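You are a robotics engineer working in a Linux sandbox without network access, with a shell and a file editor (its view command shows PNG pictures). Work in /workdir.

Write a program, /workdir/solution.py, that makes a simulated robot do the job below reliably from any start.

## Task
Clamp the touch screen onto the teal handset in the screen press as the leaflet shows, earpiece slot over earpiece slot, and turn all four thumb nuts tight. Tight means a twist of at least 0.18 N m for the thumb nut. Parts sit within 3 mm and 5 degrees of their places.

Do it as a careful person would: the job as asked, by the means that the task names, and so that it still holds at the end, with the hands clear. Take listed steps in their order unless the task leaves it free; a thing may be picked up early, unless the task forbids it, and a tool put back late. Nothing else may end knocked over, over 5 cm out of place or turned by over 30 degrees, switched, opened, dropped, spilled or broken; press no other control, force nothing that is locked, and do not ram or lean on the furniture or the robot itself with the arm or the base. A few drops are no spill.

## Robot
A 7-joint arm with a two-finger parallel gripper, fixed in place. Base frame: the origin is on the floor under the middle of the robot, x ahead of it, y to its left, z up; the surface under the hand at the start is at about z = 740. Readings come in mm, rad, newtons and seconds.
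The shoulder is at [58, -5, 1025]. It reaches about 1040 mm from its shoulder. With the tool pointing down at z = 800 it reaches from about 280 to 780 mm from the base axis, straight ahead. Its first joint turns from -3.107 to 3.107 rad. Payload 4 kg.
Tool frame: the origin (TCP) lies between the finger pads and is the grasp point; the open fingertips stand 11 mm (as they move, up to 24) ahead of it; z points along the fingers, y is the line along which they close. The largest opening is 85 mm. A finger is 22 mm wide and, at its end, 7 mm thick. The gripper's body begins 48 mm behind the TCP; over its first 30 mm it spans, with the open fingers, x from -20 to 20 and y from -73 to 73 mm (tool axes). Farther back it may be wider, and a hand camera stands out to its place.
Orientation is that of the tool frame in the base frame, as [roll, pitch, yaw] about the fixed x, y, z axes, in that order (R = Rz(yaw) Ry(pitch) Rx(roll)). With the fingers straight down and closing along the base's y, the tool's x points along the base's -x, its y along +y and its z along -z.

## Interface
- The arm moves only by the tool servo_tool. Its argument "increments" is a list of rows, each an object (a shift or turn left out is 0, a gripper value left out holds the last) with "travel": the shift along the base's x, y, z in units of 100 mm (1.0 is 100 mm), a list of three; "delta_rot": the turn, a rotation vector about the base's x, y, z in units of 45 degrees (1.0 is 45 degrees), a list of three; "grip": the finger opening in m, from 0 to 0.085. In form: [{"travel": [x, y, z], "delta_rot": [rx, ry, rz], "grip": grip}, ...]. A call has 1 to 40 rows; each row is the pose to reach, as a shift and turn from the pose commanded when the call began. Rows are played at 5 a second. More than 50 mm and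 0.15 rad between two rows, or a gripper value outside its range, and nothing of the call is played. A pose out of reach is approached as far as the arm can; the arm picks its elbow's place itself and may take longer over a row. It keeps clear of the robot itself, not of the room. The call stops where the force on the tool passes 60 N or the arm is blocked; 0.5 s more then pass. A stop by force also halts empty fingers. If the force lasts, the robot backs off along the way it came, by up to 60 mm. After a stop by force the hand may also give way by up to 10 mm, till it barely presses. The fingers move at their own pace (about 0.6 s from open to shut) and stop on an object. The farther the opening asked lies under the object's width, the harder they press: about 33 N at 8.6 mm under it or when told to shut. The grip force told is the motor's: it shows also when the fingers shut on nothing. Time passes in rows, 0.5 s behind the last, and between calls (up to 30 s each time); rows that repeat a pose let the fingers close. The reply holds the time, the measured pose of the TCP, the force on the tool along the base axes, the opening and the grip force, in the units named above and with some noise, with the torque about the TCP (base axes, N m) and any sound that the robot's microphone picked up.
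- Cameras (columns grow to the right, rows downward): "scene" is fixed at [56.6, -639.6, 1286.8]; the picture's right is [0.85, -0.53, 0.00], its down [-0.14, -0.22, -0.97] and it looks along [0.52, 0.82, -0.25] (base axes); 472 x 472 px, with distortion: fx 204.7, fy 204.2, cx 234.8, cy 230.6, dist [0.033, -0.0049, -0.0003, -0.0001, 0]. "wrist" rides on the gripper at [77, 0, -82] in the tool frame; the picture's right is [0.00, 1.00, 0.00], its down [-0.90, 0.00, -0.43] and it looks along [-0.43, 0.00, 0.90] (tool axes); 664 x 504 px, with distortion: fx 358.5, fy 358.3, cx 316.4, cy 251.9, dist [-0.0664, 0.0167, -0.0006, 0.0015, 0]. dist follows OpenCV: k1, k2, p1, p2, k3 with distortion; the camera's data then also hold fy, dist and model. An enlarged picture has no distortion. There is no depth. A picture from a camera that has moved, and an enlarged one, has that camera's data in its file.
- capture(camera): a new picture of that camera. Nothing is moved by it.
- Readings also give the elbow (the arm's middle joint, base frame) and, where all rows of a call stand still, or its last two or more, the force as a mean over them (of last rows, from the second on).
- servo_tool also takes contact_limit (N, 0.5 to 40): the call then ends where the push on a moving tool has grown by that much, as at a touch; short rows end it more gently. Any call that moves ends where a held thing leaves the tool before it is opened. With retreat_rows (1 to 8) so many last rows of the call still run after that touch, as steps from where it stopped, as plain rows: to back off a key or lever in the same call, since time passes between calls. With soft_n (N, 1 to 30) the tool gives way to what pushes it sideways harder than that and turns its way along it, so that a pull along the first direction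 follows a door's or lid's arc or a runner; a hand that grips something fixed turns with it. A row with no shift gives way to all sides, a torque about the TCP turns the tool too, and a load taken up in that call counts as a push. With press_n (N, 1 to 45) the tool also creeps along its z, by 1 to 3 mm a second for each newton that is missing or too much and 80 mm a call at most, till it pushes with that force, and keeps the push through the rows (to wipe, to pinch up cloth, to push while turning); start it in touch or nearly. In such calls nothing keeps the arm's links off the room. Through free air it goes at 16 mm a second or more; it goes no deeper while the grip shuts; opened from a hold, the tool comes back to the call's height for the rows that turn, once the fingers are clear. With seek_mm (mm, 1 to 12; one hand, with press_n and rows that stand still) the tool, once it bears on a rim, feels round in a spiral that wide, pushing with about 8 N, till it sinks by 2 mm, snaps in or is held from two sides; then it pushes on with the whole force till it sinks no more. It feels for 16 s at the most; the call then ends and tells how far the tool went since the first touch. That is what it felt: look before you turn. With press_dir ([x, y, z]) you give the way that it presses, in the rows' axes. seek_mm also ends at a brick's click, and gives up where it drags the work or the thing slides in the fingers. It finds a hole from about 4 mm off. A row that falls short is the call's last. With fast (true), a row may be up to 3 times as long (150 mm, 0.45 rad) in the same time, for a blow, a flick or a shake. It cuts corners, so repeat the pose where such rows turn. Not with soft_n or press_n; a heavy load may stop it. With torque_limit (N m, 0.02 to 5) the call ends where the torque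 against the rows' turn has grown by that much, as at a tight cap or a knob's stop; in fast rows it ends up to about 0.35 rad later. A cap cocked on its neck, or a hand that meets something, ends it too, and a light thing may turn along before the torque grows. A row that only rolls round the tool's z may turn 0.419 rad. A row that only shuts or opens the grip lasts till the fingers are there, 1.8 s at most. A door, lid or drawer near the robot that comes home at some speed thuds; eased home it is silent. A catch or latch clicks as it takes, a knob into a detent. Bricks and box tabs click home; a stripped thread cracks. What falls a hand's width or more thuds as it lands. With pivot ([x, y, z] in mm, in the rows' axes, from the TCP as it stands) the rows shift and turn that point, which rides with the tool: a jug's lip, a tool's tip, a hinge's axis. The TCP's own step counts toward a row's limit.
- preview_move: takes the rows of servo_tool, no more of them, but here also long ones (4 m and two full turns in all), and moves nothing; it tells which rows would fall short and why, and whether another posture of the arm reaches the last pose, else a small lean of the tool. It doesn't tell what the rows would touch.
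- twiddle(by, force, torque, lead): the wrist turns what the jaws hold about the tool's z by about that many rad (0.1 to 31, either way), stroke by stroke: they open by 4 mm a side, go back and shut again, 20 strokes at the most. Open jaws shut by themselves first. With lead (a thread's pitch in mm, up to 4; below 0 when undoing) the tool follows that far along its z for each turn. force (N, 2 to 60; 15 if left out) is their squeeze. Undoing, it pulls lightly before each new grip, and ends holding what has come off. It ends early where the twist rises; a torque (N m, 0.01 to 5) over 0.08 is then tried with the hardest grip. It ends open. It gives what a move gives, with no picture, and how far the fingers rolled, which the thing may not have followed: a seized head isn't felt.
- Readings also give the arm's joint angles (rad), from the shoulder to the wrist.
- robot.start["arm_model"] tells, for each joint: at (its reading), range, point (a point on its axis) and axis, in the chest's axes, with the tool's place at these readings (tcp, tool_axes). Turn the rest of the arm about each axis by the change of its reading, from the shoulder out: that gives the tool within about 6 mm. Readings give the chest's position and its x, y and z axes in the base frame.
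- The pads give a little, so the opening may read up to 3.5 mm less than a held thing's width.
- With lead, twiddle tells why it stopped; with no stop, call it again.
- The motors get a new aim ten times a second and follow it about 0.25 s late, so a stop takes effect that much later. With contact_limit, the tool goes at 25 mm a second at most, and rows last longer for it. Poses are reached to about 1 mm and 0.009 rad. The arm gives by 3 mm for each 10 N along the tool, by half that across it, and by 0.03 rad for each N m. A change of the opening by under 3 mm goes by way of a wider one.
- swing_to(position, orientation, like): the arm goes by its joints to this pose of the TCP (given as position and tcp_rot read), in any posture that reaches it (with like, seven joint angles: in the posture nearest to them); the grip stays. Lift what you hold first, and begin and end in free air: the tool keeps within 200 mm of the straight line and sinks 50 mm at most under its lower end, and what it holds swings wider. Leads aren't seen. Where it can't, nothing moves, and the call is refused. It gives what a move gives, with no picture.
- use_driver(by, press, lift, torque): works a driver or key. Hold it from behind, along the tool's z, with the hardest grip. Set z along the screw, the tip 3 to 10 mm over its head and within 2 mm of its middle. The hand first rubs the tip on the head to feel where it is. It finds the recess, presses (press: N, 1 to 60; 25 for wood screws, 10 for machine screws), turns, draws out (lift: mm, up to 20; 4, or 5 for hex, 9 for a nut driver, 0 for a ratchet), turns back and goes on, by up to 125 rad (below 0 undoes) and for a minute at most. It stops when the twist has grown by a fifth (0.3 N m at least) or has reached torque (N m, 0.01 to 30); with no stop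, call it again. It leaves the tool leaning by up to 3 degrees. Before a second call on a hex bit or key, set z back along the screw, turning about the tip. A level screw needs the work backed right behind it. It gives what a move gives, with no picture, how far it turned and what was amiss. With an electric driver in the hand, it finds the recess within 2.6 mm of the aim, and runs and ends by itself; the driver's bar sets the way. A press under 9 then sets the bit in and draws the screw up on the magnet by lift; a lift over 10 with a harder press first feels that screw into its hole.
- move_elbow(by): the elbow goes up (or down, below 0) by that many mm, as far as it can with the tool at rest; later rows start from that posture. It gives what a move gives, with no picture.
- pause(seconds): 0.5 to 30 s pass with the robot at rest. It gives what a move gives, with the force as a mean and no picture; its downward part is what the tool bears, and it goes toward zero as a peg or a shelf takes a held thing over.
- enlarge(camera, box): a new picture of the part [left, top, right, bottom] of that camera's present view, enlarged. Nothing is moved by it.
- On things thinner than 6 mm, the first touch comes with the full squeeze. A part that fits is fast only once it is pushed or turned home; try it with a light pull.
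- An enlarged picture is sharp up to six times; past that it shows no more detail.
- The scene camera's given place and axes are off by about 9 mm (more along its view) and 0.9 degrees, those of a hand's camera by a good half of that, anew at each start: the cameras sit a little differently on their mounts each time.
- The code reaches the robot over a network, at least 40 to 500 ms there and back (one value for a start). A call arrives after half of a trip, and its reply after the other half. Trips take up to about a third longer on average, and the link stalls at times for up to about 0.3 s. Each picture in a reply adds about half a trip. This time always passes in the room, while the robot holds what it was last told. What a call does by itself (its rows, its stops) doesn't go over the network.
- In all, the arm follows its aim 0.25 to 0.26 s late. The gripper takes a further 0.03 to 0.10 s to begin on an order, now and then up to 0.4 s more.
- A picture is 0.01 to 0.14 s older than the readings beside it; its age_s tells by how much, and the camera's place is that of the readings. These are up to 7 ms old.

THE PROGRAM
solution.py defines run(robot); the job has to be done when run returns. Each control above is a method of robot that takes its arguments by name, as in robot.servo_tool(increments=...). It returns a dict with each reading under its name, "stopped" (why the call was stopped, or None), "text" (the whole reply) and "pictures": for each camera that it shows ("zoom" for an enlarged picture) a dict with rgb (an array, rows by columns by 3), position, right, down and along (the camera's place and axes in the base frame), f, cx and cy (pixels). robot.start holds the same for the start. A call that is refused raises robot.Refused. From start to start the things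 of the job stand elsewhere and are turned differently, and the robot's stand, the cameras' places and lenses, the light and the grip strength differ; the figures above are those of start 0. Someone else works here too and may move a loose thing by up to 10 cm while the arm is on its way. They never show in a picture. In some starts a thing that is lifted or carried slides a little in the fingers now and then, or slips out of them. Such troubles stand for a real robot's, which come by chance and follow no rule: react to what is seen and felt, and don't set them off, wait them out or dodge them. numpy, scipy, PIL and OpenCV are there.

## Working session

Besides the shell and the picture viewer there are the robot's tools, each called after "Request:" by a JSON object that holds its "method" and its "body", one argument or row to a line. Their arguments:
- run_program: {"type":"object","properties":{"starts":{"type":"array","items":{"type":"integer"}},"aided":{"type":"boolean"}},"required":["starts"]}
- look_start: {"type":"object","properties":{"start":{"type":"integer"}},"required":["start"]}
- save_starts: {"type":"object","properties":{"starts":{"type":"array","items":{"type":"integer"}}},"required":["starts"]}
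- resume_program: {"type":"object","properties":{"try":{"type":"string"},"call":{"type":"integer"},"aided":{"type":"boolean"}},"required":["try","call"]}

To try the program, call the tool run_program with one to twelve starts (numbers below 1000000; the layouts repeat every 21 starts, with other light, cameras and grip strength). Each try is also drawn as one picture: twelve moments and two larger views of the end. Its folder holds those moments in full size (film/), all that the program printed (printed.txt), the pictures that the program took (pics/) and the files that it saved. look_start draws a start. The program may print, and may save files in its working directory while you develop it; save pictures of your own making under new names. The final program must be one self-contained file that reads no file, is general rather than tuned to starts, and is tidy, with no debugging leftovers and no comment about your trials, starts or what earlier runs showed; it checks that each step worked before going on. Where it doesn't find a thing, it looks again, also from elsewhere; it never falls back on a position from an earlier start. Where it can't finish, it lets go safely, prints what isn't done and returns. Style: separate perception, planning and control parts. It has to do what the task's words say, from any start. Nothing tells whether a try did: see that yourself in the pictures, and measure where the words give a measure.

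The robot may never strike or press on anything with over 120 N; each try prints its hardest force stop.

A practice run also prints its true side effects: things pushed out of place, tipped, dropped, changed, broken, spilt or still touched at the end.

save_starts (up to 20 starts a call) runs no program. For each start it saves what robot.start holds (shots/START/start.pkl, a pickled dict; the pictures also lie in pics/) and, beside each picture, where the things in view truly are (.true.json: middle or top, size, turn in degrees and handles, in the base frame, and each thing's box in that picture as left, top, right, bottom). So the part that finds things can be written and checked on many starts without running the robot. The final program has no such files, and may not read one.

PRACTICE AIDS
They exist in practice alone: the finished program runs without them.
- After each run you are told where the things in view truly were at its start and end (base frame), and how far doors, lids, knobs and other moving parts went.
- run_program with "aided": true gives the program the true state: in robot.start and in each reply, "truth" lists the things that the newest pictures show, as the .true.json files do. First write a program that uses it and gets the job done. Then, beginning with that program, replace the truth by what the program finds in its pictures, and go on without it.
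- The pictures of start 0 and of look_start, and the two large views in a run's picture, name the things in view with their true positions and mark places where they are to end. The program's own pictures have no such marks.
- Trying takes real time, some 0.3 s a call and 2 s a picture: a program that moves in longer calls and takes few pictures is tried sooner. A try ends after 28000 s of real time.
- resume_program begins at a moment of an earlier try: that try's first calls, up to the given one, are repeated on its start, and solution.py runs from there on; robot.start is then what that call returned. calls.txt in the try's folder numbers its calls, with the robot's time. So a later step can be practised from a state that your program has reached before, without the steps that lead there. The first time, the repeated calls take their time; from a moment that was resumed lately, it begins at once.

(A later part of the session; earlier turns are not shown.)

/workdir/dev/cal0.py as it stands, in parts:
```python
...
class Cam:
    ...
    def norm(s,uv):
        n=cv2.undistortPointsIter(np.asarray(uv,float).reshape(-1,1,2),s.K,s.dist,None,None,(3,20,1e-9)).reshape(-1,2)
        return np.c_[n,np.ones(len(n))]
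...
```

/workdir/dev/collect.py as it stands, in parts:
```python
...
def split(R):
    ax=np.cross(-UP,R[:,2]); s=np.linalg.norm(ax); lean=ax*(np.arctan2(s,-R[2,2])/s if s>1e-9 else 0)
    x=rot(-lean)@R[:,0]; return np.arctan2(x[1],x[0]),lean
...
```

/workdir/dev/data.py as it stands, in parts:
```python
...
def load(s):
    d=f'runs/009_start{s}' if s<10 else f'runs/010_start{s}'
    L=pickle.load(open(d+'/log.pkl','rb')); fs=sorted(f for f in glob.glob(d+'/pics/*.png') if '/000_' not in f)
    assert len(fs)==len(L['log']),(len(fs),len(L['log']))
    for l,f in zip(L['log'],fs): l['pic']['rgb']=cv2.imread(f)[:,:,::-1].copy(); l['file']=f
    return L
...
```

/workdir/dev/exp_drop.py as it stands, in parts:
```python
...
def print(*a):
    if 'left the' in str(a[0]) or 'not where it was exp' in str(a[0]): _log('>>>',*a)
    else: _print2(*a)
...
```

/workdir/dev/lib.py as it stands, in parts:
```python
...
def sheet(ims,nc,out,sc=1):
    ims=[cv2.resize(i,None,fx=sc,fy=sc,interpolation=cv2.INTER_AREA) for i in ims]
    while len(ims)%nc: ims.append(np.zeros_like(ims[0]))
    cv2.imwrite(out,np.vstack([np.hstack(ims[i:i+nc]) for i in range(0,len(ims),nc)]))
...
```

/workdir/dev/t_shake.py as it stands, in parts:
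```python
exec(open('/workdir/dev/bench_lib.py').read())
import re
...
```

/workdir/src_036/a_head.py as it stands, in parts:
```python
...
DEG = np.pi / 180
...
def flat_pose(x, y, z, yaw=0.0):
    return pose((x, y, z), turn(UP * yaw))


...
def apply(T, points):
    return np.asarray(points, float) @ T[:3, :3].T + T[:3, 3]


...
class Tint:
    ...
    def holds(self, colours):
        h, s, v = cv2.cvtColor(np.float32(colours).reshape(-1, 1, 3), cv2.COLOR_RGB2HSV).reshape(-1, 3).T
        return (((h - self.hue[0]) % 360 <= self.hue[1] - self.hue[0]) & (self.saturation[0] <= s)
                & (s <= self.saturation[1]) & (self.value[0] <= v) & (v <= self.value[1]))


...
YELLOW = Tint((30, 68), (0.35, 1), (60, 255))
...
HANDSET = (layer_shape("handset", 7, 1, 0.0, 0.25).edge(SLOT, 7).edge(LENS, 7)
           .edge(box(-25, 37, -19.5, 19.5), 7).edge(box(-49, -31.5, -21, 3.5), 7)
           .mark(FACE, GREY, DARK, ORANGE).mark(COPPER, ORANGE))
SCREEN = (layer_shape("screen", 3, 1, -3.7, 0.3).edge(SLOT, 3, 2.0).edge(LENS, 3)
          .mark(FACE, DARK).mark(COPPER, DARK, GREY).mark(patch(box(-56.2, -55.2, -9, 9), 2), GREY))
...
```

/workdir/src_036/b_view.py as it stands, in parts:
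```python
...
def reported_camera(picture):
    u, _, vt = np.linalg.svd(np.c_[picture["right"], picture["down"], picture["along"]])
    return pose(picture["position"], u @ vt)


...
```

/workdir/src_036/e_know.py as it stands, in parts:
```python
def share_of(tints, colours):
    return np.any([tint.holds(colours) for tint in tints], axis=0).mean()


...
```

Request:
{"method": "run_program", "body": {
  "starts": [20,106,108,111,115,117,120]
}}

```text
start 20: the program ran to its end; ended at 2032 s after 1249 calls; force stops 0; side effects: none; picture: runs/036_start20/film.png
truly, at the start (base frame, mm): press base middle [355.0, 616.0, 779.0], turned -32.0 degrees; alignment mould middle [575.0, 405.0, 759.0], turned -45.0 degrees; glued teal handset middle [92.0, 679.0, 756.0], turned -45.0 degrees; touch screen middle [33.0, 620.0, 754.0], turned -45.0 degrees; silicone pad middle [209.0, 796.0, 756.0], turned -45.0 degrees; pressure plate middle [150.0, 738.0, 758.0], turned -45.0 degrees; clamp bar middle [365.0, 371.0, 751.0], turned 120.0 degrees; clamp bar middle [651.0, 186.0, 746.0], turned 56.0 degrees; nylon collar middle [293.0, 431.0, 744.0], turned 134.0 degrees; nylon collar middle [452.0, 342.0, 749.0], turned -68.0 degrees; nylon collar middle [226.0, 460.0, 744.0], turned -58.0 degrees; nylon collar middle [571.0, 181.0, 744.0], turned 139.0 degrees; thumb nut middle [449.0, 463.0, 750.0], turned 45.0 degrees; thumb nut middle [495.0, 355.0, 751.0], turned -51.0 degrees; thumb nut middle [489.0, 525.0, 746.0], turned -125.0 degrees; thumb nut middle [519.0, 113.0, 746.0], turned -50.0 degrees
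truly, at the end (base frame, mm): press base middle [355.0, 617.0, 779.0], turned -33.0 degrees; alignment mould middle [354.0, 617.0, 770.0], turned 147.0 degrees; glued teal handset middle [354.0, 617.0, 767.0], turned -34.0 degrees; silicone pad middle [354.0, 617.0, 776.0], turned -33.0 degrees; pressure plate middle [354.0, 617.0, 784.0], turned -33.0 degrees; clamp bar middle [323.0, 638.0, 795.0], turned 146.0 degrees; clamp bar middle [386.0, 596.0, 795.0], turned 147.0 degrees; nylon collar middle [358.0, 553.0, 806.0], turned 172.0 degrees; thumb nut middle [358.0, 552.0, 817.0], turned -99.0 degrees; thumb nut middle [415.0, 639.0, 816.0], turned -4.0 degrees; thumb nut middle [352.0, 681.0, 816.0], turned -128.0 degrees; thumb nut middle [294.0, 594.0, 817.0], turned 174.0 degrees; clamp parts board middle [491.0, 322.0, 742.0], turned -45.0 degrees; layer parts board middle [117.0, 704.0, 746.0], turned -45.0 degrees; leaflet middle [567.0, 747.0, 873.0], turned -44.0 degrees
Setback: the mould has left the fingers.
The mould is not where it was expected; looking for it.
In place: the mould on its pins.
Setback: the handset has left the fingers.
The handset is not where it was expected; looking for it.
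Setback: the handset has left the fingers.
The handset is not where it was expected; looking for it.
In place: the handset in the mould.
In place: the screen in the mould.
In place: the pad in the mould.
Setback: the plate has left the fingers.
The plate is not where it was expected; looking for it.
In place: the plate in the mould.
In place: clamp bar 1.
In place: clamp bar 2.
In place: collar 1.
In place: collar 2.
In place: collar 3.
In place: collar 4.
In place: nut 1.
In place: nut 2.
In place: nut 3.
Setback: the nut has left the fingers.
The nut is not where it was expected; looking for it.
Setback: the nut has left the fingers.
The nut is not where it was expected; looking for it.
In place: nut 4.
The screen is clamped and all four nuts are tight.

start 106: the program ran to its end; ended at 1512 s after 881 calls; force stops 0; side effects: none; picture: runs/036_start106/film.png
truly, at the start (base frame, mm): press base middle [327.0, 584.0, 779.0], turned -153.0 degrees; alignment mould middle [510.0, 442.0, 759.0], turned 42.0 degrees; glued teal handset middle [41.0, 654.0, 756.0], turned -43.0 degrees; touch screen middle [-16.0, 593.0, 754.0], turned -43.0 degrees; silicone pad middle [154.0, 775.0, 756.0], turned -43.0 degrees; pressure plate middle [98.0, 715.0, 758.0], turned -43.0 degrees; clamp bar middle [196.0, 449.0, 746.0], turned -153.0 degrees; clamp bar middle [265.0, 362.0, 746.0], turned -48.0 degrees; nylon collar middle [529.0, 298.0, 749.0], turned 148.0 degrees; nylon collar middle [565.0, 145.0, 744.0], turned -86.0 degrees; nylon collar middle [383.0, 264.0, 749.0], turned 128.0 degrees; thumb nut middle [425.0, 81.0, 747.0], turned 26.0 degrees; thumb nut middle [632.0, 237.0, 746.0], turned -145.0 degrees; thumb nut middle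 [583.0, 379.0, 751.0], turned 105.0 degrees; clamp parts board middle [450.0, 290.0, 742.0], turned -44.0 degrees
truly, at the end (base frame, mm): press base middle [322.0, 586.0, 779.0], turned -154.0 degrees; alignment mould middle [322.0, 586.0, 770.0], turned 26.0 degrees; glued teal handset middle [322.0, 587.0, 767.0], turned -154.0 degrees; touch screen middle [322.0, 586.0, 772.0], turned -154.0 degrees; silicone pad middle [322.0, 586.0, 776.0], turned -154.0 degrees; pressure plate middle [322.0, 586.0, 784.0], turned -154.0 degrees; clamp bar middle [288.0, 569.0, 795.0], turned -154.0 degrees; clamp bar middle [355.0, 602.0, 795.0], turned 26.0 degrees; nylon collar middle [379.0, 555.0, 805.0], turned 162.0 degrees; nylon collar middle [265.0, 616.0, 806.0], turned -42.0 degrees; thumb nut middle [378.0, 556.0, 816.0], turned -35.0 degrees; thumb nut middle [310.0, 523.0, 816.0], turned -131.0 degrees; thumb nut middle [265.0, 616.0, 816.0], turned -97.0 degrees; layer parts board middle [65.0, 680.0, 746.0], turned -43.0 degrees; clamp parts board middle [450.0, 290.0, 742.0], turned -44.0 degrees; leaflet middle [522.0, 718.0, 873.0], turned -45.0 degrees
In place: the mould on its pins.
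In place: the handset in the mould.
In place: the screen in the mould.
In place: the pad in the mould.
In place: the plate in the mould.
In place: clamp bar 1.
In place: clamp bar 2.
In place: collar 1.
In place: collar 2.
In place: collar 3.
In place: collar 4.
In place: nut 1.
In place: nut 2.
In place: nut 3.
In place: nut 4.
The screen is clamped and all four nuts are tight.

start 108: the program ran to its end; ended at 1547 s after 880 calls; force stops 0; side effects: none; picture: runs/036_start108/film.png
truly, at the start (base frame, mm): press base middle [426.0, 531.0, 779.0], turned -43.0 degrees; alignment mould middle [310.0, 382.0, 754.0], turned -112.0 degrees; glued teal handset middle [163.0, 608.0, 756.0], turned -45.0 degrees; touch screen middle [104.0, 549.0, 754.0], turned -45.0 degrees; silicone pad middle [280.0, 726.0, 756.0], turned -45.0 degrees; pressure plate middle [221.0, 667.0, 758.0], turned -45.0 degrees; clamp bar middle [507.0, 336.0, 751.0], turned -31.0 degrees; clamp bar middle [526.0, 140.0, 751.0], turned -161.0 degrees; nylon collar middle [669.0, 107.0, 744.0], turned -47.0 degrees; nylon collar middle [699.0, 250.0, 749.0], turned -64.0 degrees; nylon collar middle [754.0, 166.0, 744.0], turned 142.0 degrees; nylon collar middle [514.0, 599.0, 744.0], turned -79.0 degrees; thumb nut middle [515.0, 36.0, 746.0], turned -178.0 degrees; thumb nut middle [584.0, 252.0, 751.0], turned 150.0 degrees; thumb nut middle [402.0, 199.0, 751.0], turned 62.0 degrees; thumb nut middle [582.0, 534.0, 746.0], turned -167.0 degrees
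truly, at the end (base frame, mm): press base middle [423.0, 531.0, 779.0], turned -45.0 degrees; alignment mould middle [423.0, 531.0, 770.0], turned -45.0 degrees; touch screen middle [423.0, 531.0, 772.0], turned -45.0 degrees; silicone pad middle [423.0, 531.0, 776.0], turned -44.0 degrees; pressure plate middle [423.0, 531.0, 784.0], turned -44.0 degrees; clamp bar middle [397.0, 558.0, 795.0], turned -45.0 degrees; clamp bar middle [451.0, 505.0, 795.0], turned -44.0 degrees; nylon collar middle [414.0, 468.0, 806.0], turned -180.0 degrees; thumb nut middle [360.0, 521.0, 817.0], turned -66.0 degrees; thumb nut middle [414.0, 467.0, 816.0], turned -60.0 degrees; clamp parts board middle [546.0, 264.0, 742.0], turned -52.0 degrees; layer parts board middle [187.0, 633.0, 746.0], turned -45.0 degrees; leaflet middle [632.0, 707.0, 873.0], turned -41.0 degrees
In place: the mould on its pins.
In place: the handset in the mould.
In place: the screen in the mould.
In place: the pad in the mould.
In place: the plate in the mould.
In place: clamp bar 1.
In place: clamp bar 2.
In place: collar 1.
In place: collar 2.
In place: collar 3.
In place: collar 4.
In place: nut 1.
Setback: the fingers missed the nut.
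The nut is not where it was expected; looking for it.
In place: nut 2.
In place: nut 3.
In place: nut 4.
The screen is clamped and all four nuts are tight.

start 111: the program ran to its end; ended at 1520 s after 948 calls; force stops 0; side effects: none; picture: runs/036_start111/film.png
truly, at the start (base frame, mm): press base middle [426.0, 501.0, 779.0], turned 36.0 degrees; alignment mould middle [767.0, 88.0, 754.0], turned -144.0 degrees; glued teal handset middle [175.0, 589.0, 756.0], turned -49.0 degrees; touch screen middle [113.0, 534.0, 754.0], turned -49.0 degrees; silicone pad middle [299.0, 698.0, 756.0], turned -49.0 degrees; pressure plate middle [237.0, 644.0, 758.0], turned -49.0 degrees; clamp bar middle [595.0, 317.0, 751.0], turned -147.0 degrees; clamp bar middle [267.0, 380.0, 746.0], turned 41.0 degrees; nylon collar middle [334.0, 319.0, 744.0], turned 53.0 degrees; nylon collar middle [513.0, 307.0, 749.0], turned 105.0 degrees; nylon collar middle [512.0, 132.0, 749.0], turned 46.0 degrees; thumb nut middle [350.0, 195.0, 746.0], turned 104.0 degrees; thumb nut middle [464.0, 266.0, 749.0], turned -73.0 degrees; thumb nut middle [601.0, 147.0, 751.0], turned -164.0 degrees; thumb nut middle [595.0, 486.0, 746.0], turned 93.0 degrees; clamp parts board middle [598.0, 216.0, 742.0], turned -45.0 degrees
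truly, at the end (base frame, mm): press base middle [425.0, 499.0, 779.0], turned 37.0 degrees; alignment mould middle [425.0, 499.0, 770.0], turned -143.0 degrees; glued teal handset middle [424.0, 499.0, 767.0], turned 37.0 degrees; silicone pad middle [424.0, 499.0, 776.0], turned -143.0 degrees; pressure plate middle [425.0, 499.0, 784.0], turned -143.0 degrees; clamp bar middle [394.0, 476.0, 795.0], turned 38.0 degrees; clamp bar middle [455.0, 521.0, 795.0], turned 38.0 degrees; nylon collar middle [486.0, 481.0, 806.0], turned 32.0 degrees; nylon collar middle [363.0, 517.0, 805.0], turned 102.0 degrees; thumb nut middle [426.0, 434.0, 817.0], turned -106.0 degrees; thumb nut middle [487.0, 481.0, 817.0], turned -37.0 degrees; thumb nut middle [424.0, 563.0, 816.0], turned -66.0 degrees; thumb nut middle [363.0, 517.0, 816.0], turned 175.0 degrees; clamp parts board middle [598.0, 216.0, 742.0], turned -45.0 degrees; layer parts board middle [201.0, 612.0, 746.0], turned -49.0 degrees; leaflet middle [666.0, 680.0, 873.0], turned -41.0 degrees
In place: the mould on its pins.
In place: the handset in the mould.
In place: the screen in the mould.
In place: the pad in the mould.
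In place: the plate in the mould.
In place: clamp bar 1.
In place: clamp bar 2.
In place: collar 1.
In place: collar 2.
In place: collar 3.
In place: collar 4.
Setback: the fingers missed the nut.
The nut is not where it was expected; looking for it.
In place: nut 1.
In place: nut 2.
In place: nut 3.
In place: nut 4.
The screen is clamped and all four nuts are tight.

start 115: the program ran to its end; ended at 1962 s after 999 calls; force stops 0; side effects: none; picture: runs/036_start115/film.png
truly, at the start (base frame, mm): press base middle [491.0, 479.0, 779.0], turned 47.0 degrees; alignment mould middle [787.0, 305.0, 759.0], turned 41.0 degrees; glued teal handset middle [246.0, 596.0, 756.0], turned -41.0 degrees; touch screen middle [192.0, 533.0, 754.0], turned -41.0 degrees; silicone pad middle [354.0, 722.0, 756.0], turned -41.0 degrees; pressure plate middle [300.0, 659.0, 758.0], turned -41.0 degrees; clamp bar middle [590.0, 175.0, 751.0], turned 117.0 degrees; clamp bar middle [371.0, 339.0, 746.0], turned -159.0 degrees; nylon collar middle [655.0, 147.0, 749.0], turned -71.0 degrees; nylon collar middle [504.0, 310.0, 744.0], turned 2.0 degrees; nylon collar middle [639.0, 28.0, 749.0], turned -28.0 degrees; nylon collar middle [744.0, 60.0, 744.0], turned 150.0 degrees; thumb nut middle [841.0, 166.0, 746.0], turned -66.0 degrees; thumb nut middle [616.0, 347.0, 750.0], turned 25.0 degrees; thumb nut middle [646.0, 434.0, 746.0], turned -61.0 degrees; thumb nut middle [680.0, 53.0, 751.0], turned 136.0 degrees
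truly, at the end (base frame, mm): press base middle [489.0, 479.0, 779.0], turned 45.0 degrees; alignment mould middle [488.0, 479.0, 770.0], turned 45.0 degrees; glued teal handset middle [488.0, 479.0, 767.0], turned 45.0 degrees; touch screen middle [489.0, 479.0, 772.0], turned 46.0 degrees; silicone pad middle [488.0, 479.0, 776.0], turned 45.0 degrees; pressure plate middle [488.0, 479.0, 784.0], turned -135.0 degrees; clamp bar middle [462.0, 453.0, 795.0], turned -135.0 degrees; clamp bar middle [515.0, 506.0, 795.0], turned -135.0 degrees; nylon collar middle [552.0, 470.0, 806.0], turned -179.0 degrees; thumb nut middle [425.0, 489.0, 816.0], turned 106.0 degrees; thumb nut middle [553.0, 470.0, 816.0], turned 112.0 degrees; thumb nut middle [479.0, 543.0, 816.0], turned -10.0 degrees; thumb nut middle [499.0, 416.0, 816.0], turned -84.0 degrees; clamp parts board middle [668.0, 216.0, 742.0], turned -45.0 degrees; layer parts board middle [268.0, 623.0, 746.0], turned -41.0 degrees; leaflet middle [729.0, 631.0, 873.0], turned -43.0 degrees
In place: the mould on its pins.
In place: the handset in the mould.
In place: the screen in the mould.
Setback: the pad has moved.
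The pad is not where it was expected; looking for it.
In place: the pad in the mould.
In place: the plate in the mould.
Setback: the bar has left the fingers.
The bar is not where it was expected; looking for it.
In place: clamp bar 1.
In place: clamp bar 2.
In place: collar 1.
In place: collar 2.
In place: collar 3.
In place: collar 4.
In place: nut 1.
In place: nut 2.
In place: nut 3.
Setback: the nut has left the fingers.
The nut is not where it was expected; looking for it.
Setback: the nut has left the fingers.
The nut is not where it was expected; looking for it.
In place: nut 4.
Setback: nut 3 can't be made out on its stud.
The screen is clamped and all four nuts are tight.

start 117: the program ran to its end; ended at 1728 s after 942 calls; force stops 0; side effects: none; picture: runs/036_start117/film.png
truly, at the start (base frame, mm): press base middle [380.0, 501.0, 779.0], turned -51.0 degrees; alignment mould middle [610.0, 299.0, 759.0], turned -45.0 degrees; glued teal handset middle [113.0, 575.0, 756.0], turned -45.0 degrees; touch screen middle [55.0, 517.0, 754.0], turned -45.0 degrees; silicone pad middle [230.0, 693.0, 756.0], turned -45.0 degrees; pressure plate middle [172.0, 634.0, 758.0], turned -45.0 degrees; clamp bar middle [452.0, 308.0, 751.0], turned -81.0 degrees; clamp bar middle [566.0, 1.0, 749.0], turned -143.0 degrees; nylon collar middle [669.0, 389.0, 744.0], turned -101.0 degrees; nylon collar middle [268.0, 399.0, 744.0], turned -45.0 degrees; nylon collar middle [584.0, 117.0, 749.0], turned 43.0 degrees; nylon collar middle [595.0, 422.0, 744.0], turned -91.0 degrees; thumb nut middle [443.0, 96.0, 751.0], turned 75.0 degrees; thumb nut middle [401.0, 131.0, 751.0], turned -169.0 degrees; thumb nut middle [524.0,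 397.0, 750.0], turned 90.0 degrees; thumb nut middle [665.0, 169.0, 749.0], turned -10.0 degrees
truly, at the end (base frame, mm): press base middle [381.0, 503.0, 779.0], turned -53.0 degrees; alignment mould middle [381.0, 503.0, 770.0], turned 127.0 degrees; pressure plate middle [381.0, 503.0, 784.0], turned -53.0 degrees; clamp bar middle [359.0, 533.0, 795.0], turned -53.0 degrees; clamp bar middle [404.0, 473.0, 795.0], turned -53.0 degrees; nylon collar middle [363.0, 442.0, 806.0], turned -77.0 degrees; thumb nut middle [446.0, 504.0, 816.0], turned -151.0 degrees; thumb nut middle [317.0, 502.0, 816.0], turned -1.0 degrees; thumb nut middle [362.0, 442.0, 816.0], turned -16.0 degrees; thumb nut middle [400.0, 565.0, 816.0], turned 155.0 degrees; layer parts board middle [138.0, 600.0, 746.0], turned -45.0 degrees; clamp parts board middle [527.0, 216.0, 742.0], turned -45.0 degrees; leaflet middle [590.0, 670.0, 873.0], turned -49.0 degrees
In place: the mould on its pins.
In place: the handset in the mould.
In place: the screen in the mould.
In place: the pad in the mould.
In place: the plate in the mould.
In place: clamp bar 1.
In place: clamp bar 2.
In place: collar 1.
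In place: collar 2.
In place: collar 3.
In place: collar 4.
In place: nut 1.
In place: nut 2.
In place: nut 3.
In place: nut 4.
The screen is clamped and all four nuts are tight.

start 120: the program ran to its end; ended at 1611 s after 934 calls; force stops 0; side effects: none; picture: runs/036_start120/film.png
truly, at the start (base frame, mm): press base middle [437.0, 438.0, 779.0], turned -75.0 degrees; alignment mould middle [619.0, 273.0, 759.0], turned 119.0 degrees; glued teal handset middle [163.0, 537.0, 756.0], turned -45.0 degrees; touch screen middle [104.0, 479.0, 754.0], turned -45.0 degrees; silicone pad middle [280.0, 655.0, 756.0], turned -45.0 degrees; pressure plate middle [221.0, 596.0, 758.0], turned -45.0 degrees; clamp bar middle [277.0, 297.0, 746.0], turned 32.0 degrees; clamp bar middle [364.0, 174.0, 750.0], turned -134.0 degrees; nylon collar middle [260.0, 234.0, 744.0], turned -175.0 degrees; nylon collar middle [270.0, 376.0, 744.0], turned -33.0 degrees; nylon collar middle [410.0, 90.0, 748.0], turned -112.0 degrees; nylon collar middle [716.0, 197.0, 749.0], turned -143.0 degrees; thumb nut middle [607.0, 38.0, 750.0], turned -156.0 degrees; thumb nut middle [526.0, -31.0, 749.0], turned 28.0 degrees; thumb nut middle [520.0, 121.0, 751.0], turned -49.0 degrees; thumb nut middle [629.0, 407.0, 746.0], turned -102.0 degrees
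truly, at the end (base frame, mm): press base middle [434.0, 440.0, 779.0], turned -75.0 degrees; alignment mould middle [434.0, 440.0, 770.0], turned -75.0 degrees; pressure plate middle [434.0, 440.0, 784.0], turned -75.0 degrees; clamp bar middle [444.0, 403.0, 795.0], turned -75.0 degrees; clamp bar middle [424.0, 476.0, 795.0], turned -75.0 degrees; nylon collar middle [395.0, 390.0, 806.0], turned -167.0 degrees; thumb nut middle [474.0, 490.0, 816.0], turned 37.0 degrees; thumb nut middle [374.0, 463.0, 816.0], turned -92.0 degrees; thumb nut middle [494.0, 417.0, 816.0], turned 51.0 degrees; thumb nut middle [394.0, 390.0, 816.0], turned 51.0 degrees; layer parts board middle [187.0, 562.0, 746.0], turned -45.0 degrees; clamp parts board middle [560.0, 172.0, 742.0], turned -47.0 degrees; leaflet middle [631.0, 639.0, 873.0], turned -43.0 degrees
Setback: the mould has left the fingers.
In place: the mould on its pins.
In place: the handset in the mould.
In place: the screen in the mould.
In place: the pad in the mould.
In place: the plate in the mould.
In place: clamp bar 1.
In place: clamp bar 2.
Setback: the fingers missed the collar.
The collar is not where it was expected; looking for it.
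In place: collar 1.
In place: collar 2.
In place: collar 3.
In place: collar 4.
In place: nut 1.
In place: nut 2.
In place: nut 3.
In place: nut 4.
The screen is clamped and all four nuts are tight.
```

```bash
cd /workdir; md5sum solution.py; tail -22 runs/036_start117/calls.txt | cut -c1-260; ls runs/036_start117 runs/036_start117/film
```

```text
82080871097cfca22d4a057cd7873544  solution.py
921 1699.3 s servo_tool
922 1700.5 s servo_tool
923 1702.1 s servo_tool
924 1703.3 s servo_tool
925 1704.7 s servo_tool
926 1706.2 s servo_tool
927 1708.2 s servo_tool
928 1708.5 s enlarge
929 1709.2 s enlarge
930 1712.1 s servo_tool
931 1713.3 s servo_tool
932 1714.5 s servo_tool
933 1715.8 s servo_tool
934 1717.0 s servo_tool
935 1718.1 s servo_tool
936 1719.1 s servo_tool
937 1720.3 s servo_tool
938 1721.8 s servo_tool
939 1723.0 s servo_tool
940 1724.3 s servo_tool
941 1725.3 s servo_tool
942 1727.3 s servo_tool
runs/036_start117:
calls.txt
film
film.png
pics
printed.txt
solution.py

runs/036_start117/film:
00_0s.png
01_49s.png
02_86s.png
03_185s.png
04_290s.png
05_399s.png
06_622s.png
07_808s.png
08_998s.png
09_1234s.png
10_1445s.png
11_1728s.png
```

View /workdir/runs/036_start20/film.png

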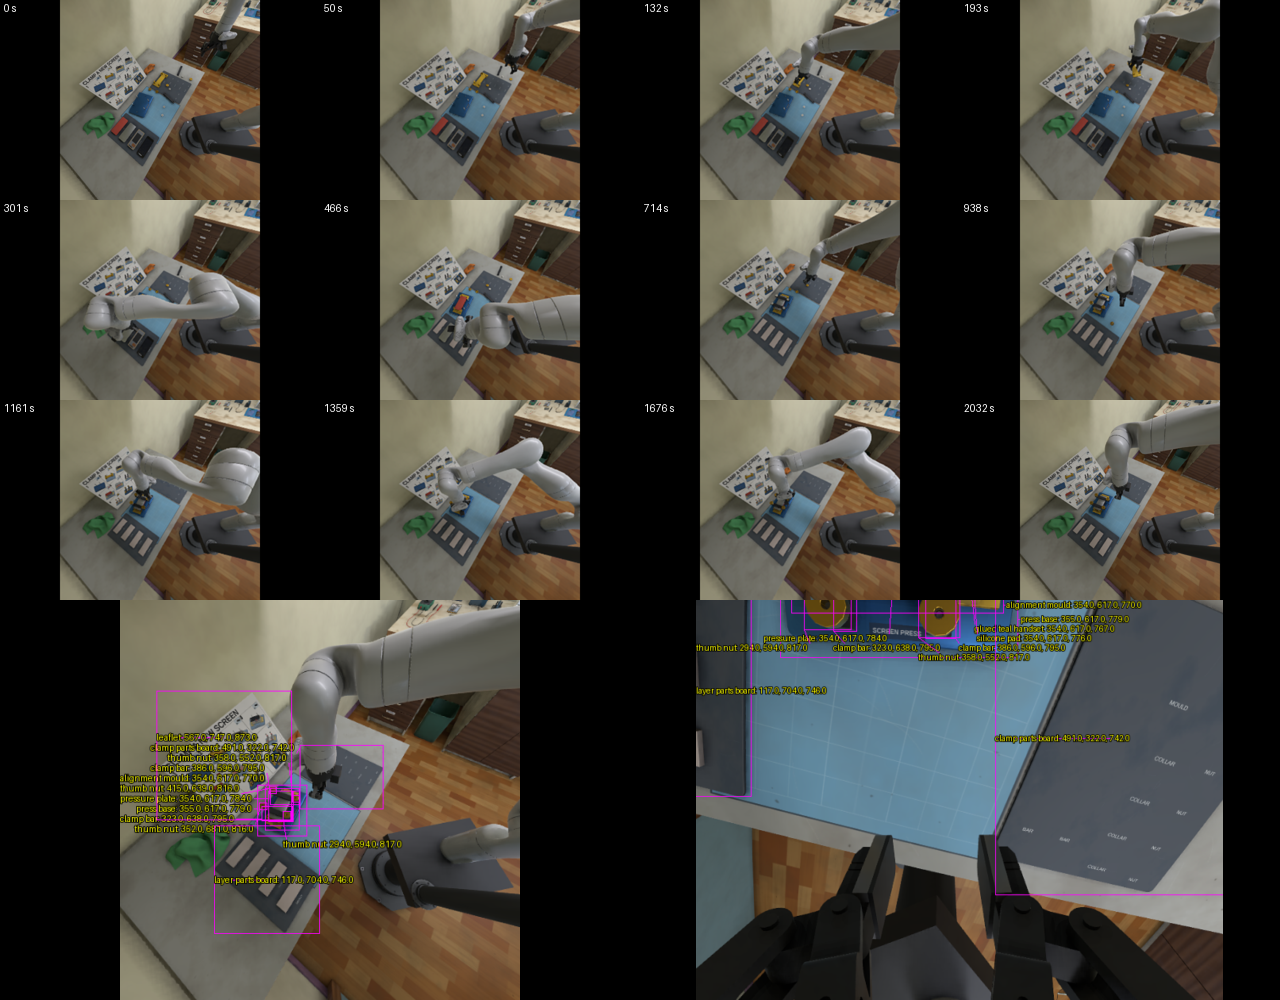

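```bash
cd /workdir; cat > dev/sheet.py <<'E'
exec(open('/workdir/dev/bench_lib.py').read())
import json
# usage: out run:x,y,yaw ...   top views in the base's frame (earpiece belongs on the left)
rows=[]
for arg in sys.argv[2:]:
    run,c=arg.split(':'); x,y,yaw=map(float,c.split(',')); B=flat_pose(x,y,740,yaw*DEG)
    pics=sorted(glob.glob(f'/workdir/runs/{run}/pics/*_zoom.png')+glob.glob(f'/workdir/runs/{run}/pics/*_wrist.png'),key=lambda p:int(p.split('/')[-1].split('_')[0]))
    def top(p,z,half=(100,70),s=2.0):
        j=json.load(open(p[:-3]+'json')); im=cv2.imread(p)
        gx,gy=np.meshgrid(np.arange(-half[0],half[0],1/s),np.arange(half[1],-half[1],-1/s)); P=apply(B,np.dstack([gx,gy,np.full(gx.shape,z)]))-np.array(j['position'])
        d=P@np.array(j['along']); u=j['f']*(P@np.array(j['right']))/d+j['cx']; v=j['f']*(P@np.array(j['down']))/d+j['cy']
        return cv2.remap(im,u.astype(np.float32),v.astype(np.float32),cv2.INTER_LINEAR)
    best={'handset':(0,None),'screen':(0,None)}; last=None
    for p in pics[28:]:
        if 'zoom' not in p: continue
        for name,shape,z in (('handset',HANDSET,31),('screen',SCREEN,34)):
            im=top(p,z,s=1.0)[...,::-1].astype(np.float32); at=lambda q:im[np.int32(70-q[:,1]),np.int32(100+q[:,0])]
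            cover=(im[40:100,36:164].sum(axis=2)>0).mean()
            if cover<0.97: continue
            yel=YELLOW.holds(at(np.array([(78,20),(78,-20),(-78,20),(-78,-20)]))).mean()
            sc=max(np.prod([share_of(t,at(sp*sg)) for sp,t in shape.marks]) for sg in (1,-1))*(yel>0)
            if name=='screen' and best['handset'][1] is None: continue
            if sc>best[name][0]+0.02: best[name]=(sc,p)
    for p in pics[-8:]:
        im=top(p,80,s=1.0); c=(im.sum(axis=2)>0).mean()
        if last is None or c>=last[0]: last=(c,p)
    ims=[top(best[n][1],z) if best[n][1] else np.zeros((280,400,3),np.uint8) for n,z in (('handset',31),('screen',34))]+[top(last[1],75)]
    cv2.putText(ims[0],run,(3,18),0,0.6,(255,255,255),2); rows.append(cv2.resize(np.hstack(ims),None,fx=0.8,fy=0.8,interpolation=cv2.INTER_AREA))
cv2.imwrite(f'/workdir/view/{sys.argv[1]}.png',np.vstack(rows))
E
python3 dev/sheet.py s036 036_start20:355,617,-33 036_start106:327,584,-153 036_start108:426,531,-43 036_start111:426,501,36 036_start115:491,479,47 036_start117:380,501,-51 036_start120:437,438,-75
```

```text
(no output)
```

View /workdir/view/s036.png

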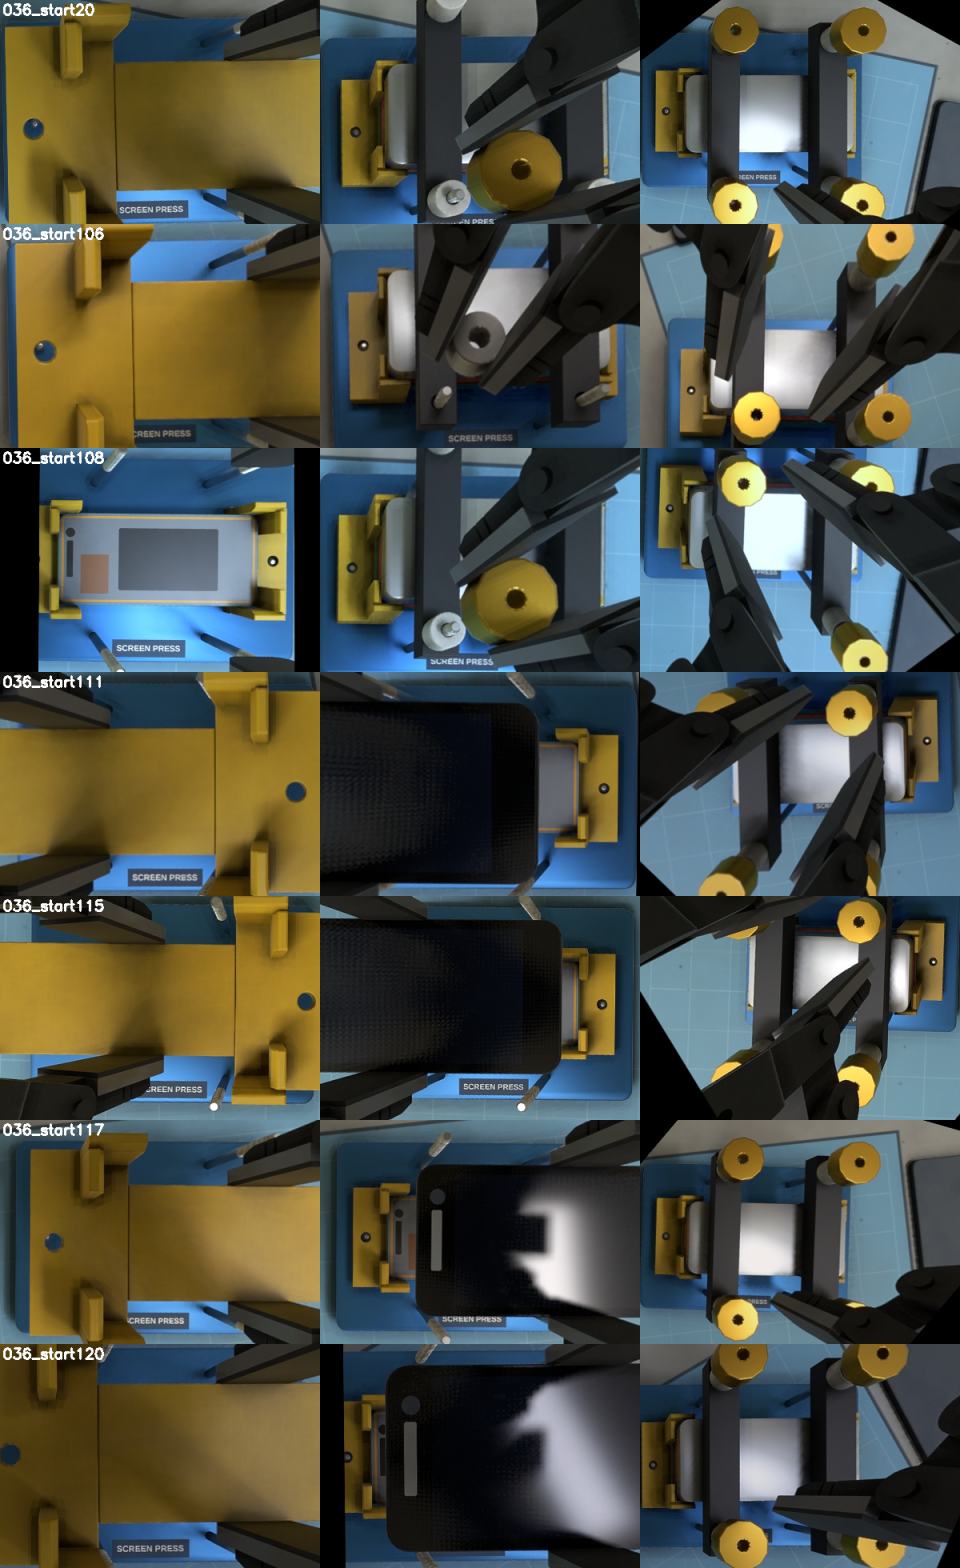

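```bash
cd /workdir; python3 - <<'E'
s=open('dev/sheet.py').read()
a=s.index("    best={'handset'"); b=s.index("    cv2.putText")
s=s[:a]+'''    num=lambda p:int(p.split('/')[-1].split('_')[0]); seats=[]
    def aim(p):
        j=json.load(open(p[:-3]+'json')); o=np.array(j['position']); im=cv2.imread(p); h,w=im.shape[:2]
        r=np.array(j['along'])+(w/2-j['cx'])/j['f']*np.array(j['right'])+(h/2-j['cy'])/j['f']*np.array(j['down']); return np.linalg.norm((o+r*(770-o[2])/r[2])[:2]-(x,y))
    for a,b,c in zip(pics[28:],pics[29:],pics[30:]):
        if num(b)==num(a)+1 and 'zoom' in c and aim(c)<45 and num(c)-num(b)>3: seats.append(c)
        if len(seats)==4: break
    ims=[top(p,z) for p,z in zip(seats,(24,31,34,40))]
    ims+=[np.zeros((280,400,3),np.uint8)]*(4-len(ims))
'''+s[b:].replace('fx=0.8,fy=0.8','fx=0.66,fy=0.66')
open('dev/sheet.py','w').write(s)
E
python3 dev/sheet.py s036 036_start20:355,617,-33 036_start106:327,584,-153 036_start108:426,531,-43 036_start111:426,501,36 036_start115:491,479,47 036_start117:380,501,-51 036_start120:437,438,-75
```

```text
(no output)
```

View /workdir/view/s036.png

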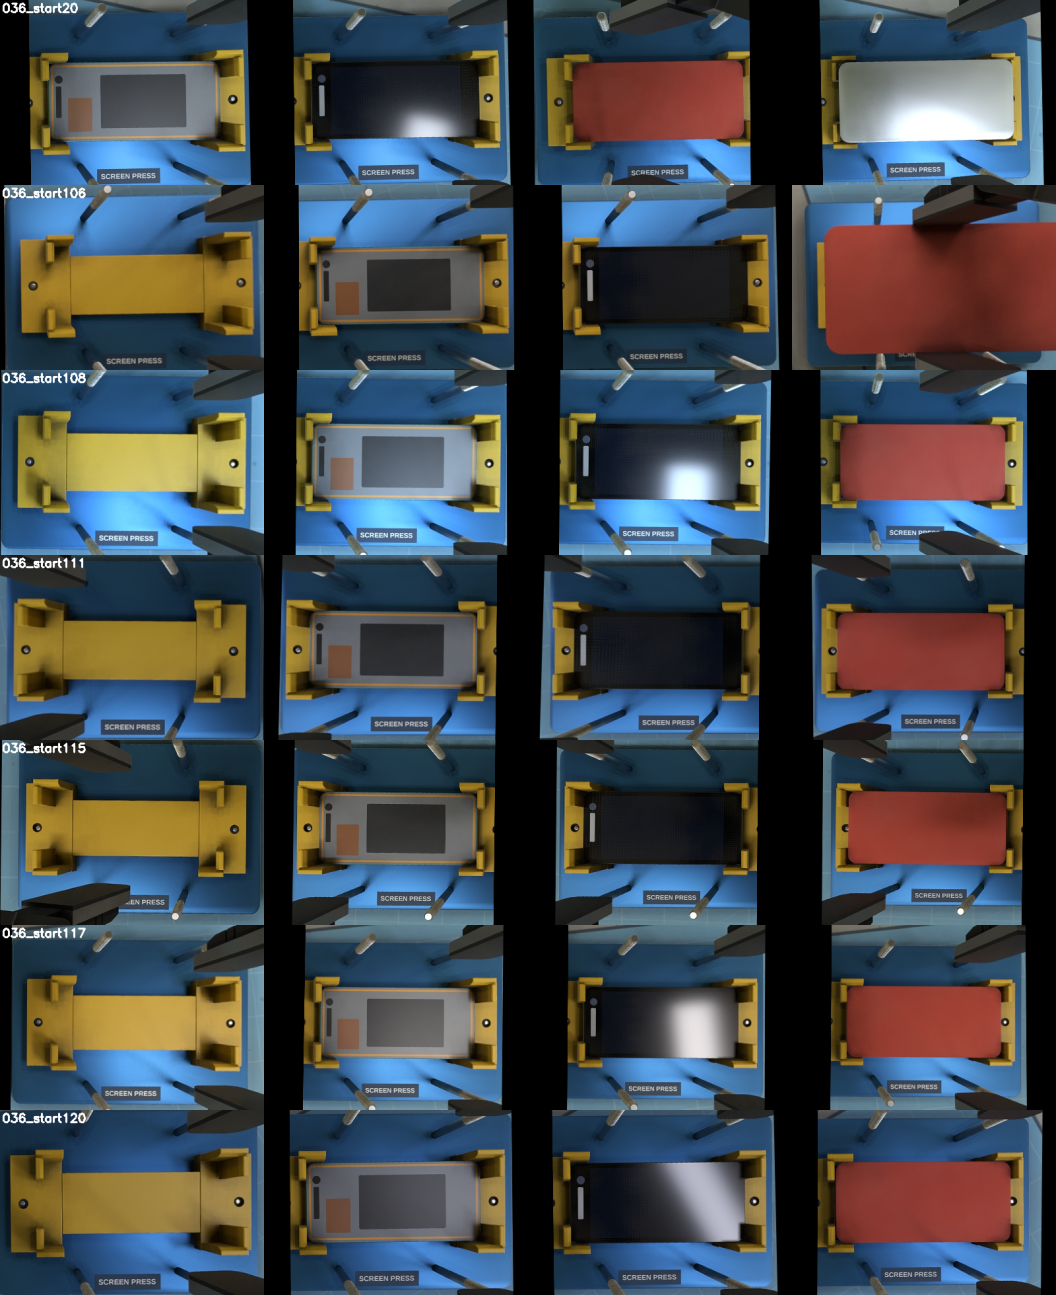

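```bash
cd /workdir; cat > dev/missed.py <<'E'
exec(open('/workdir/dev/bench_lib.py').read())
import json
# the three pictures round each search: last look before the miss and the first looks after it
rows=[]
for run in sys.argv[2:]:
    pics=sorted(glob.glob(f'/workdir/runs/{run}/pics/*_zoom.png')+glob.glob(f'/workdir/runs/{run}/pics/*_wrist.png'),key=lambda p:int(p.split('/')[-1].split('_')[0]))
    ks=[k for k in range(34,len(pics)-4) if all('wrist' in p for p in pics[k:k+4]) and 'zoom' in pics[k-1]]
    print(run,[pics[k].split('/')[-1] for k in ks]); k=ks[-1]
    ims=[]
    for p in pics[k-6:k-4]+pics[k-2:k-1]+pics[k:k+1]+pics[k+4:k+5]:
        im=cv2.resize(cv2.imread(p),(266,202)); cv2.putText(im,p.split('/')[-1][:-4],(3,18),0,0.6,(0,255,255),2); ims.append(im)
    rows.append(np.hstack(ims))
cv2.imwrite(f'/workdir/view/{sys.argv[1]}.png',np.vstack(rows))
E
python3 dev/missed.py m036 036_start108 036_start111 036_start120
```

```text
036_start108 ['423_wrist.png']
036_start111 ['437_wrist.png']
036_start120 ['317_wrist.png']
```

View /workdir/view/m036.png

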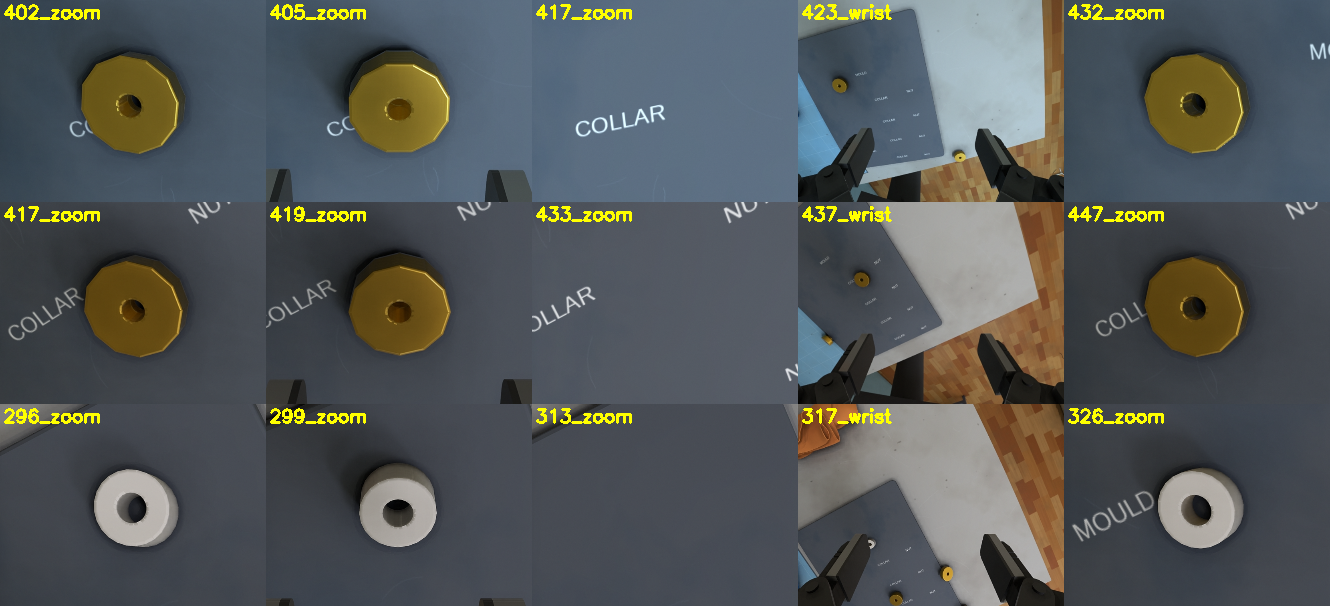

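```bash
cd /workdir; md5sum solution.py; wc -l solution.py; ls; ls dev
```

```text
82080871097cfca22d4a057cd7873544  solution.py
2122 solution.py
dev
pics
runs
shots
solution.py
src
src_022
src_024
src_033
src_036
start0
view
base.py
bench_lib.py
build.py
c.py
c.sh
c3.py
cal
cal0.py
collect.py
consts.py
ctl0.py
data.py
dbg.py
e1.py
e10.py
e11.py
e12.py
e13.py
e2.py
e3.py
e40.py
e41.py
e42.py
e43.py
e44.py
e45.py
ed.py
exp_drop.py
exp_fall.py
exp_lib.py
exp_probe.py
exp_tight.py
lay.py
lib.py
mc_plan.py
missed.py
resume.py
sheet.py
show.py
sight_stats.py
t1.py
t2.py
t3.py
t4.py
t5.py
t6.py
t69.py
t73.py
t76.py
t81.py
t81b.py
t81c.py
t_drag.py
t_shake.py
t_survey.py
tbase.py
tbench.py
tcal.py
tcal2.py
tcol.py
texam.py
tfit.py
tile.py
tknow.py
tknow2.py
tleaf.py
tload.py
tlong.py
tmem.py
tmos.py
tnut.py
tplan.py
trace.py
track_stats.py
tround.py
tround2.py
ttab.py
tug_stats.py
unused.py
v73.py
v81.py
x1.py
x2.py
x3.py
x4.py
x5.py
x6.py
x7.py
```

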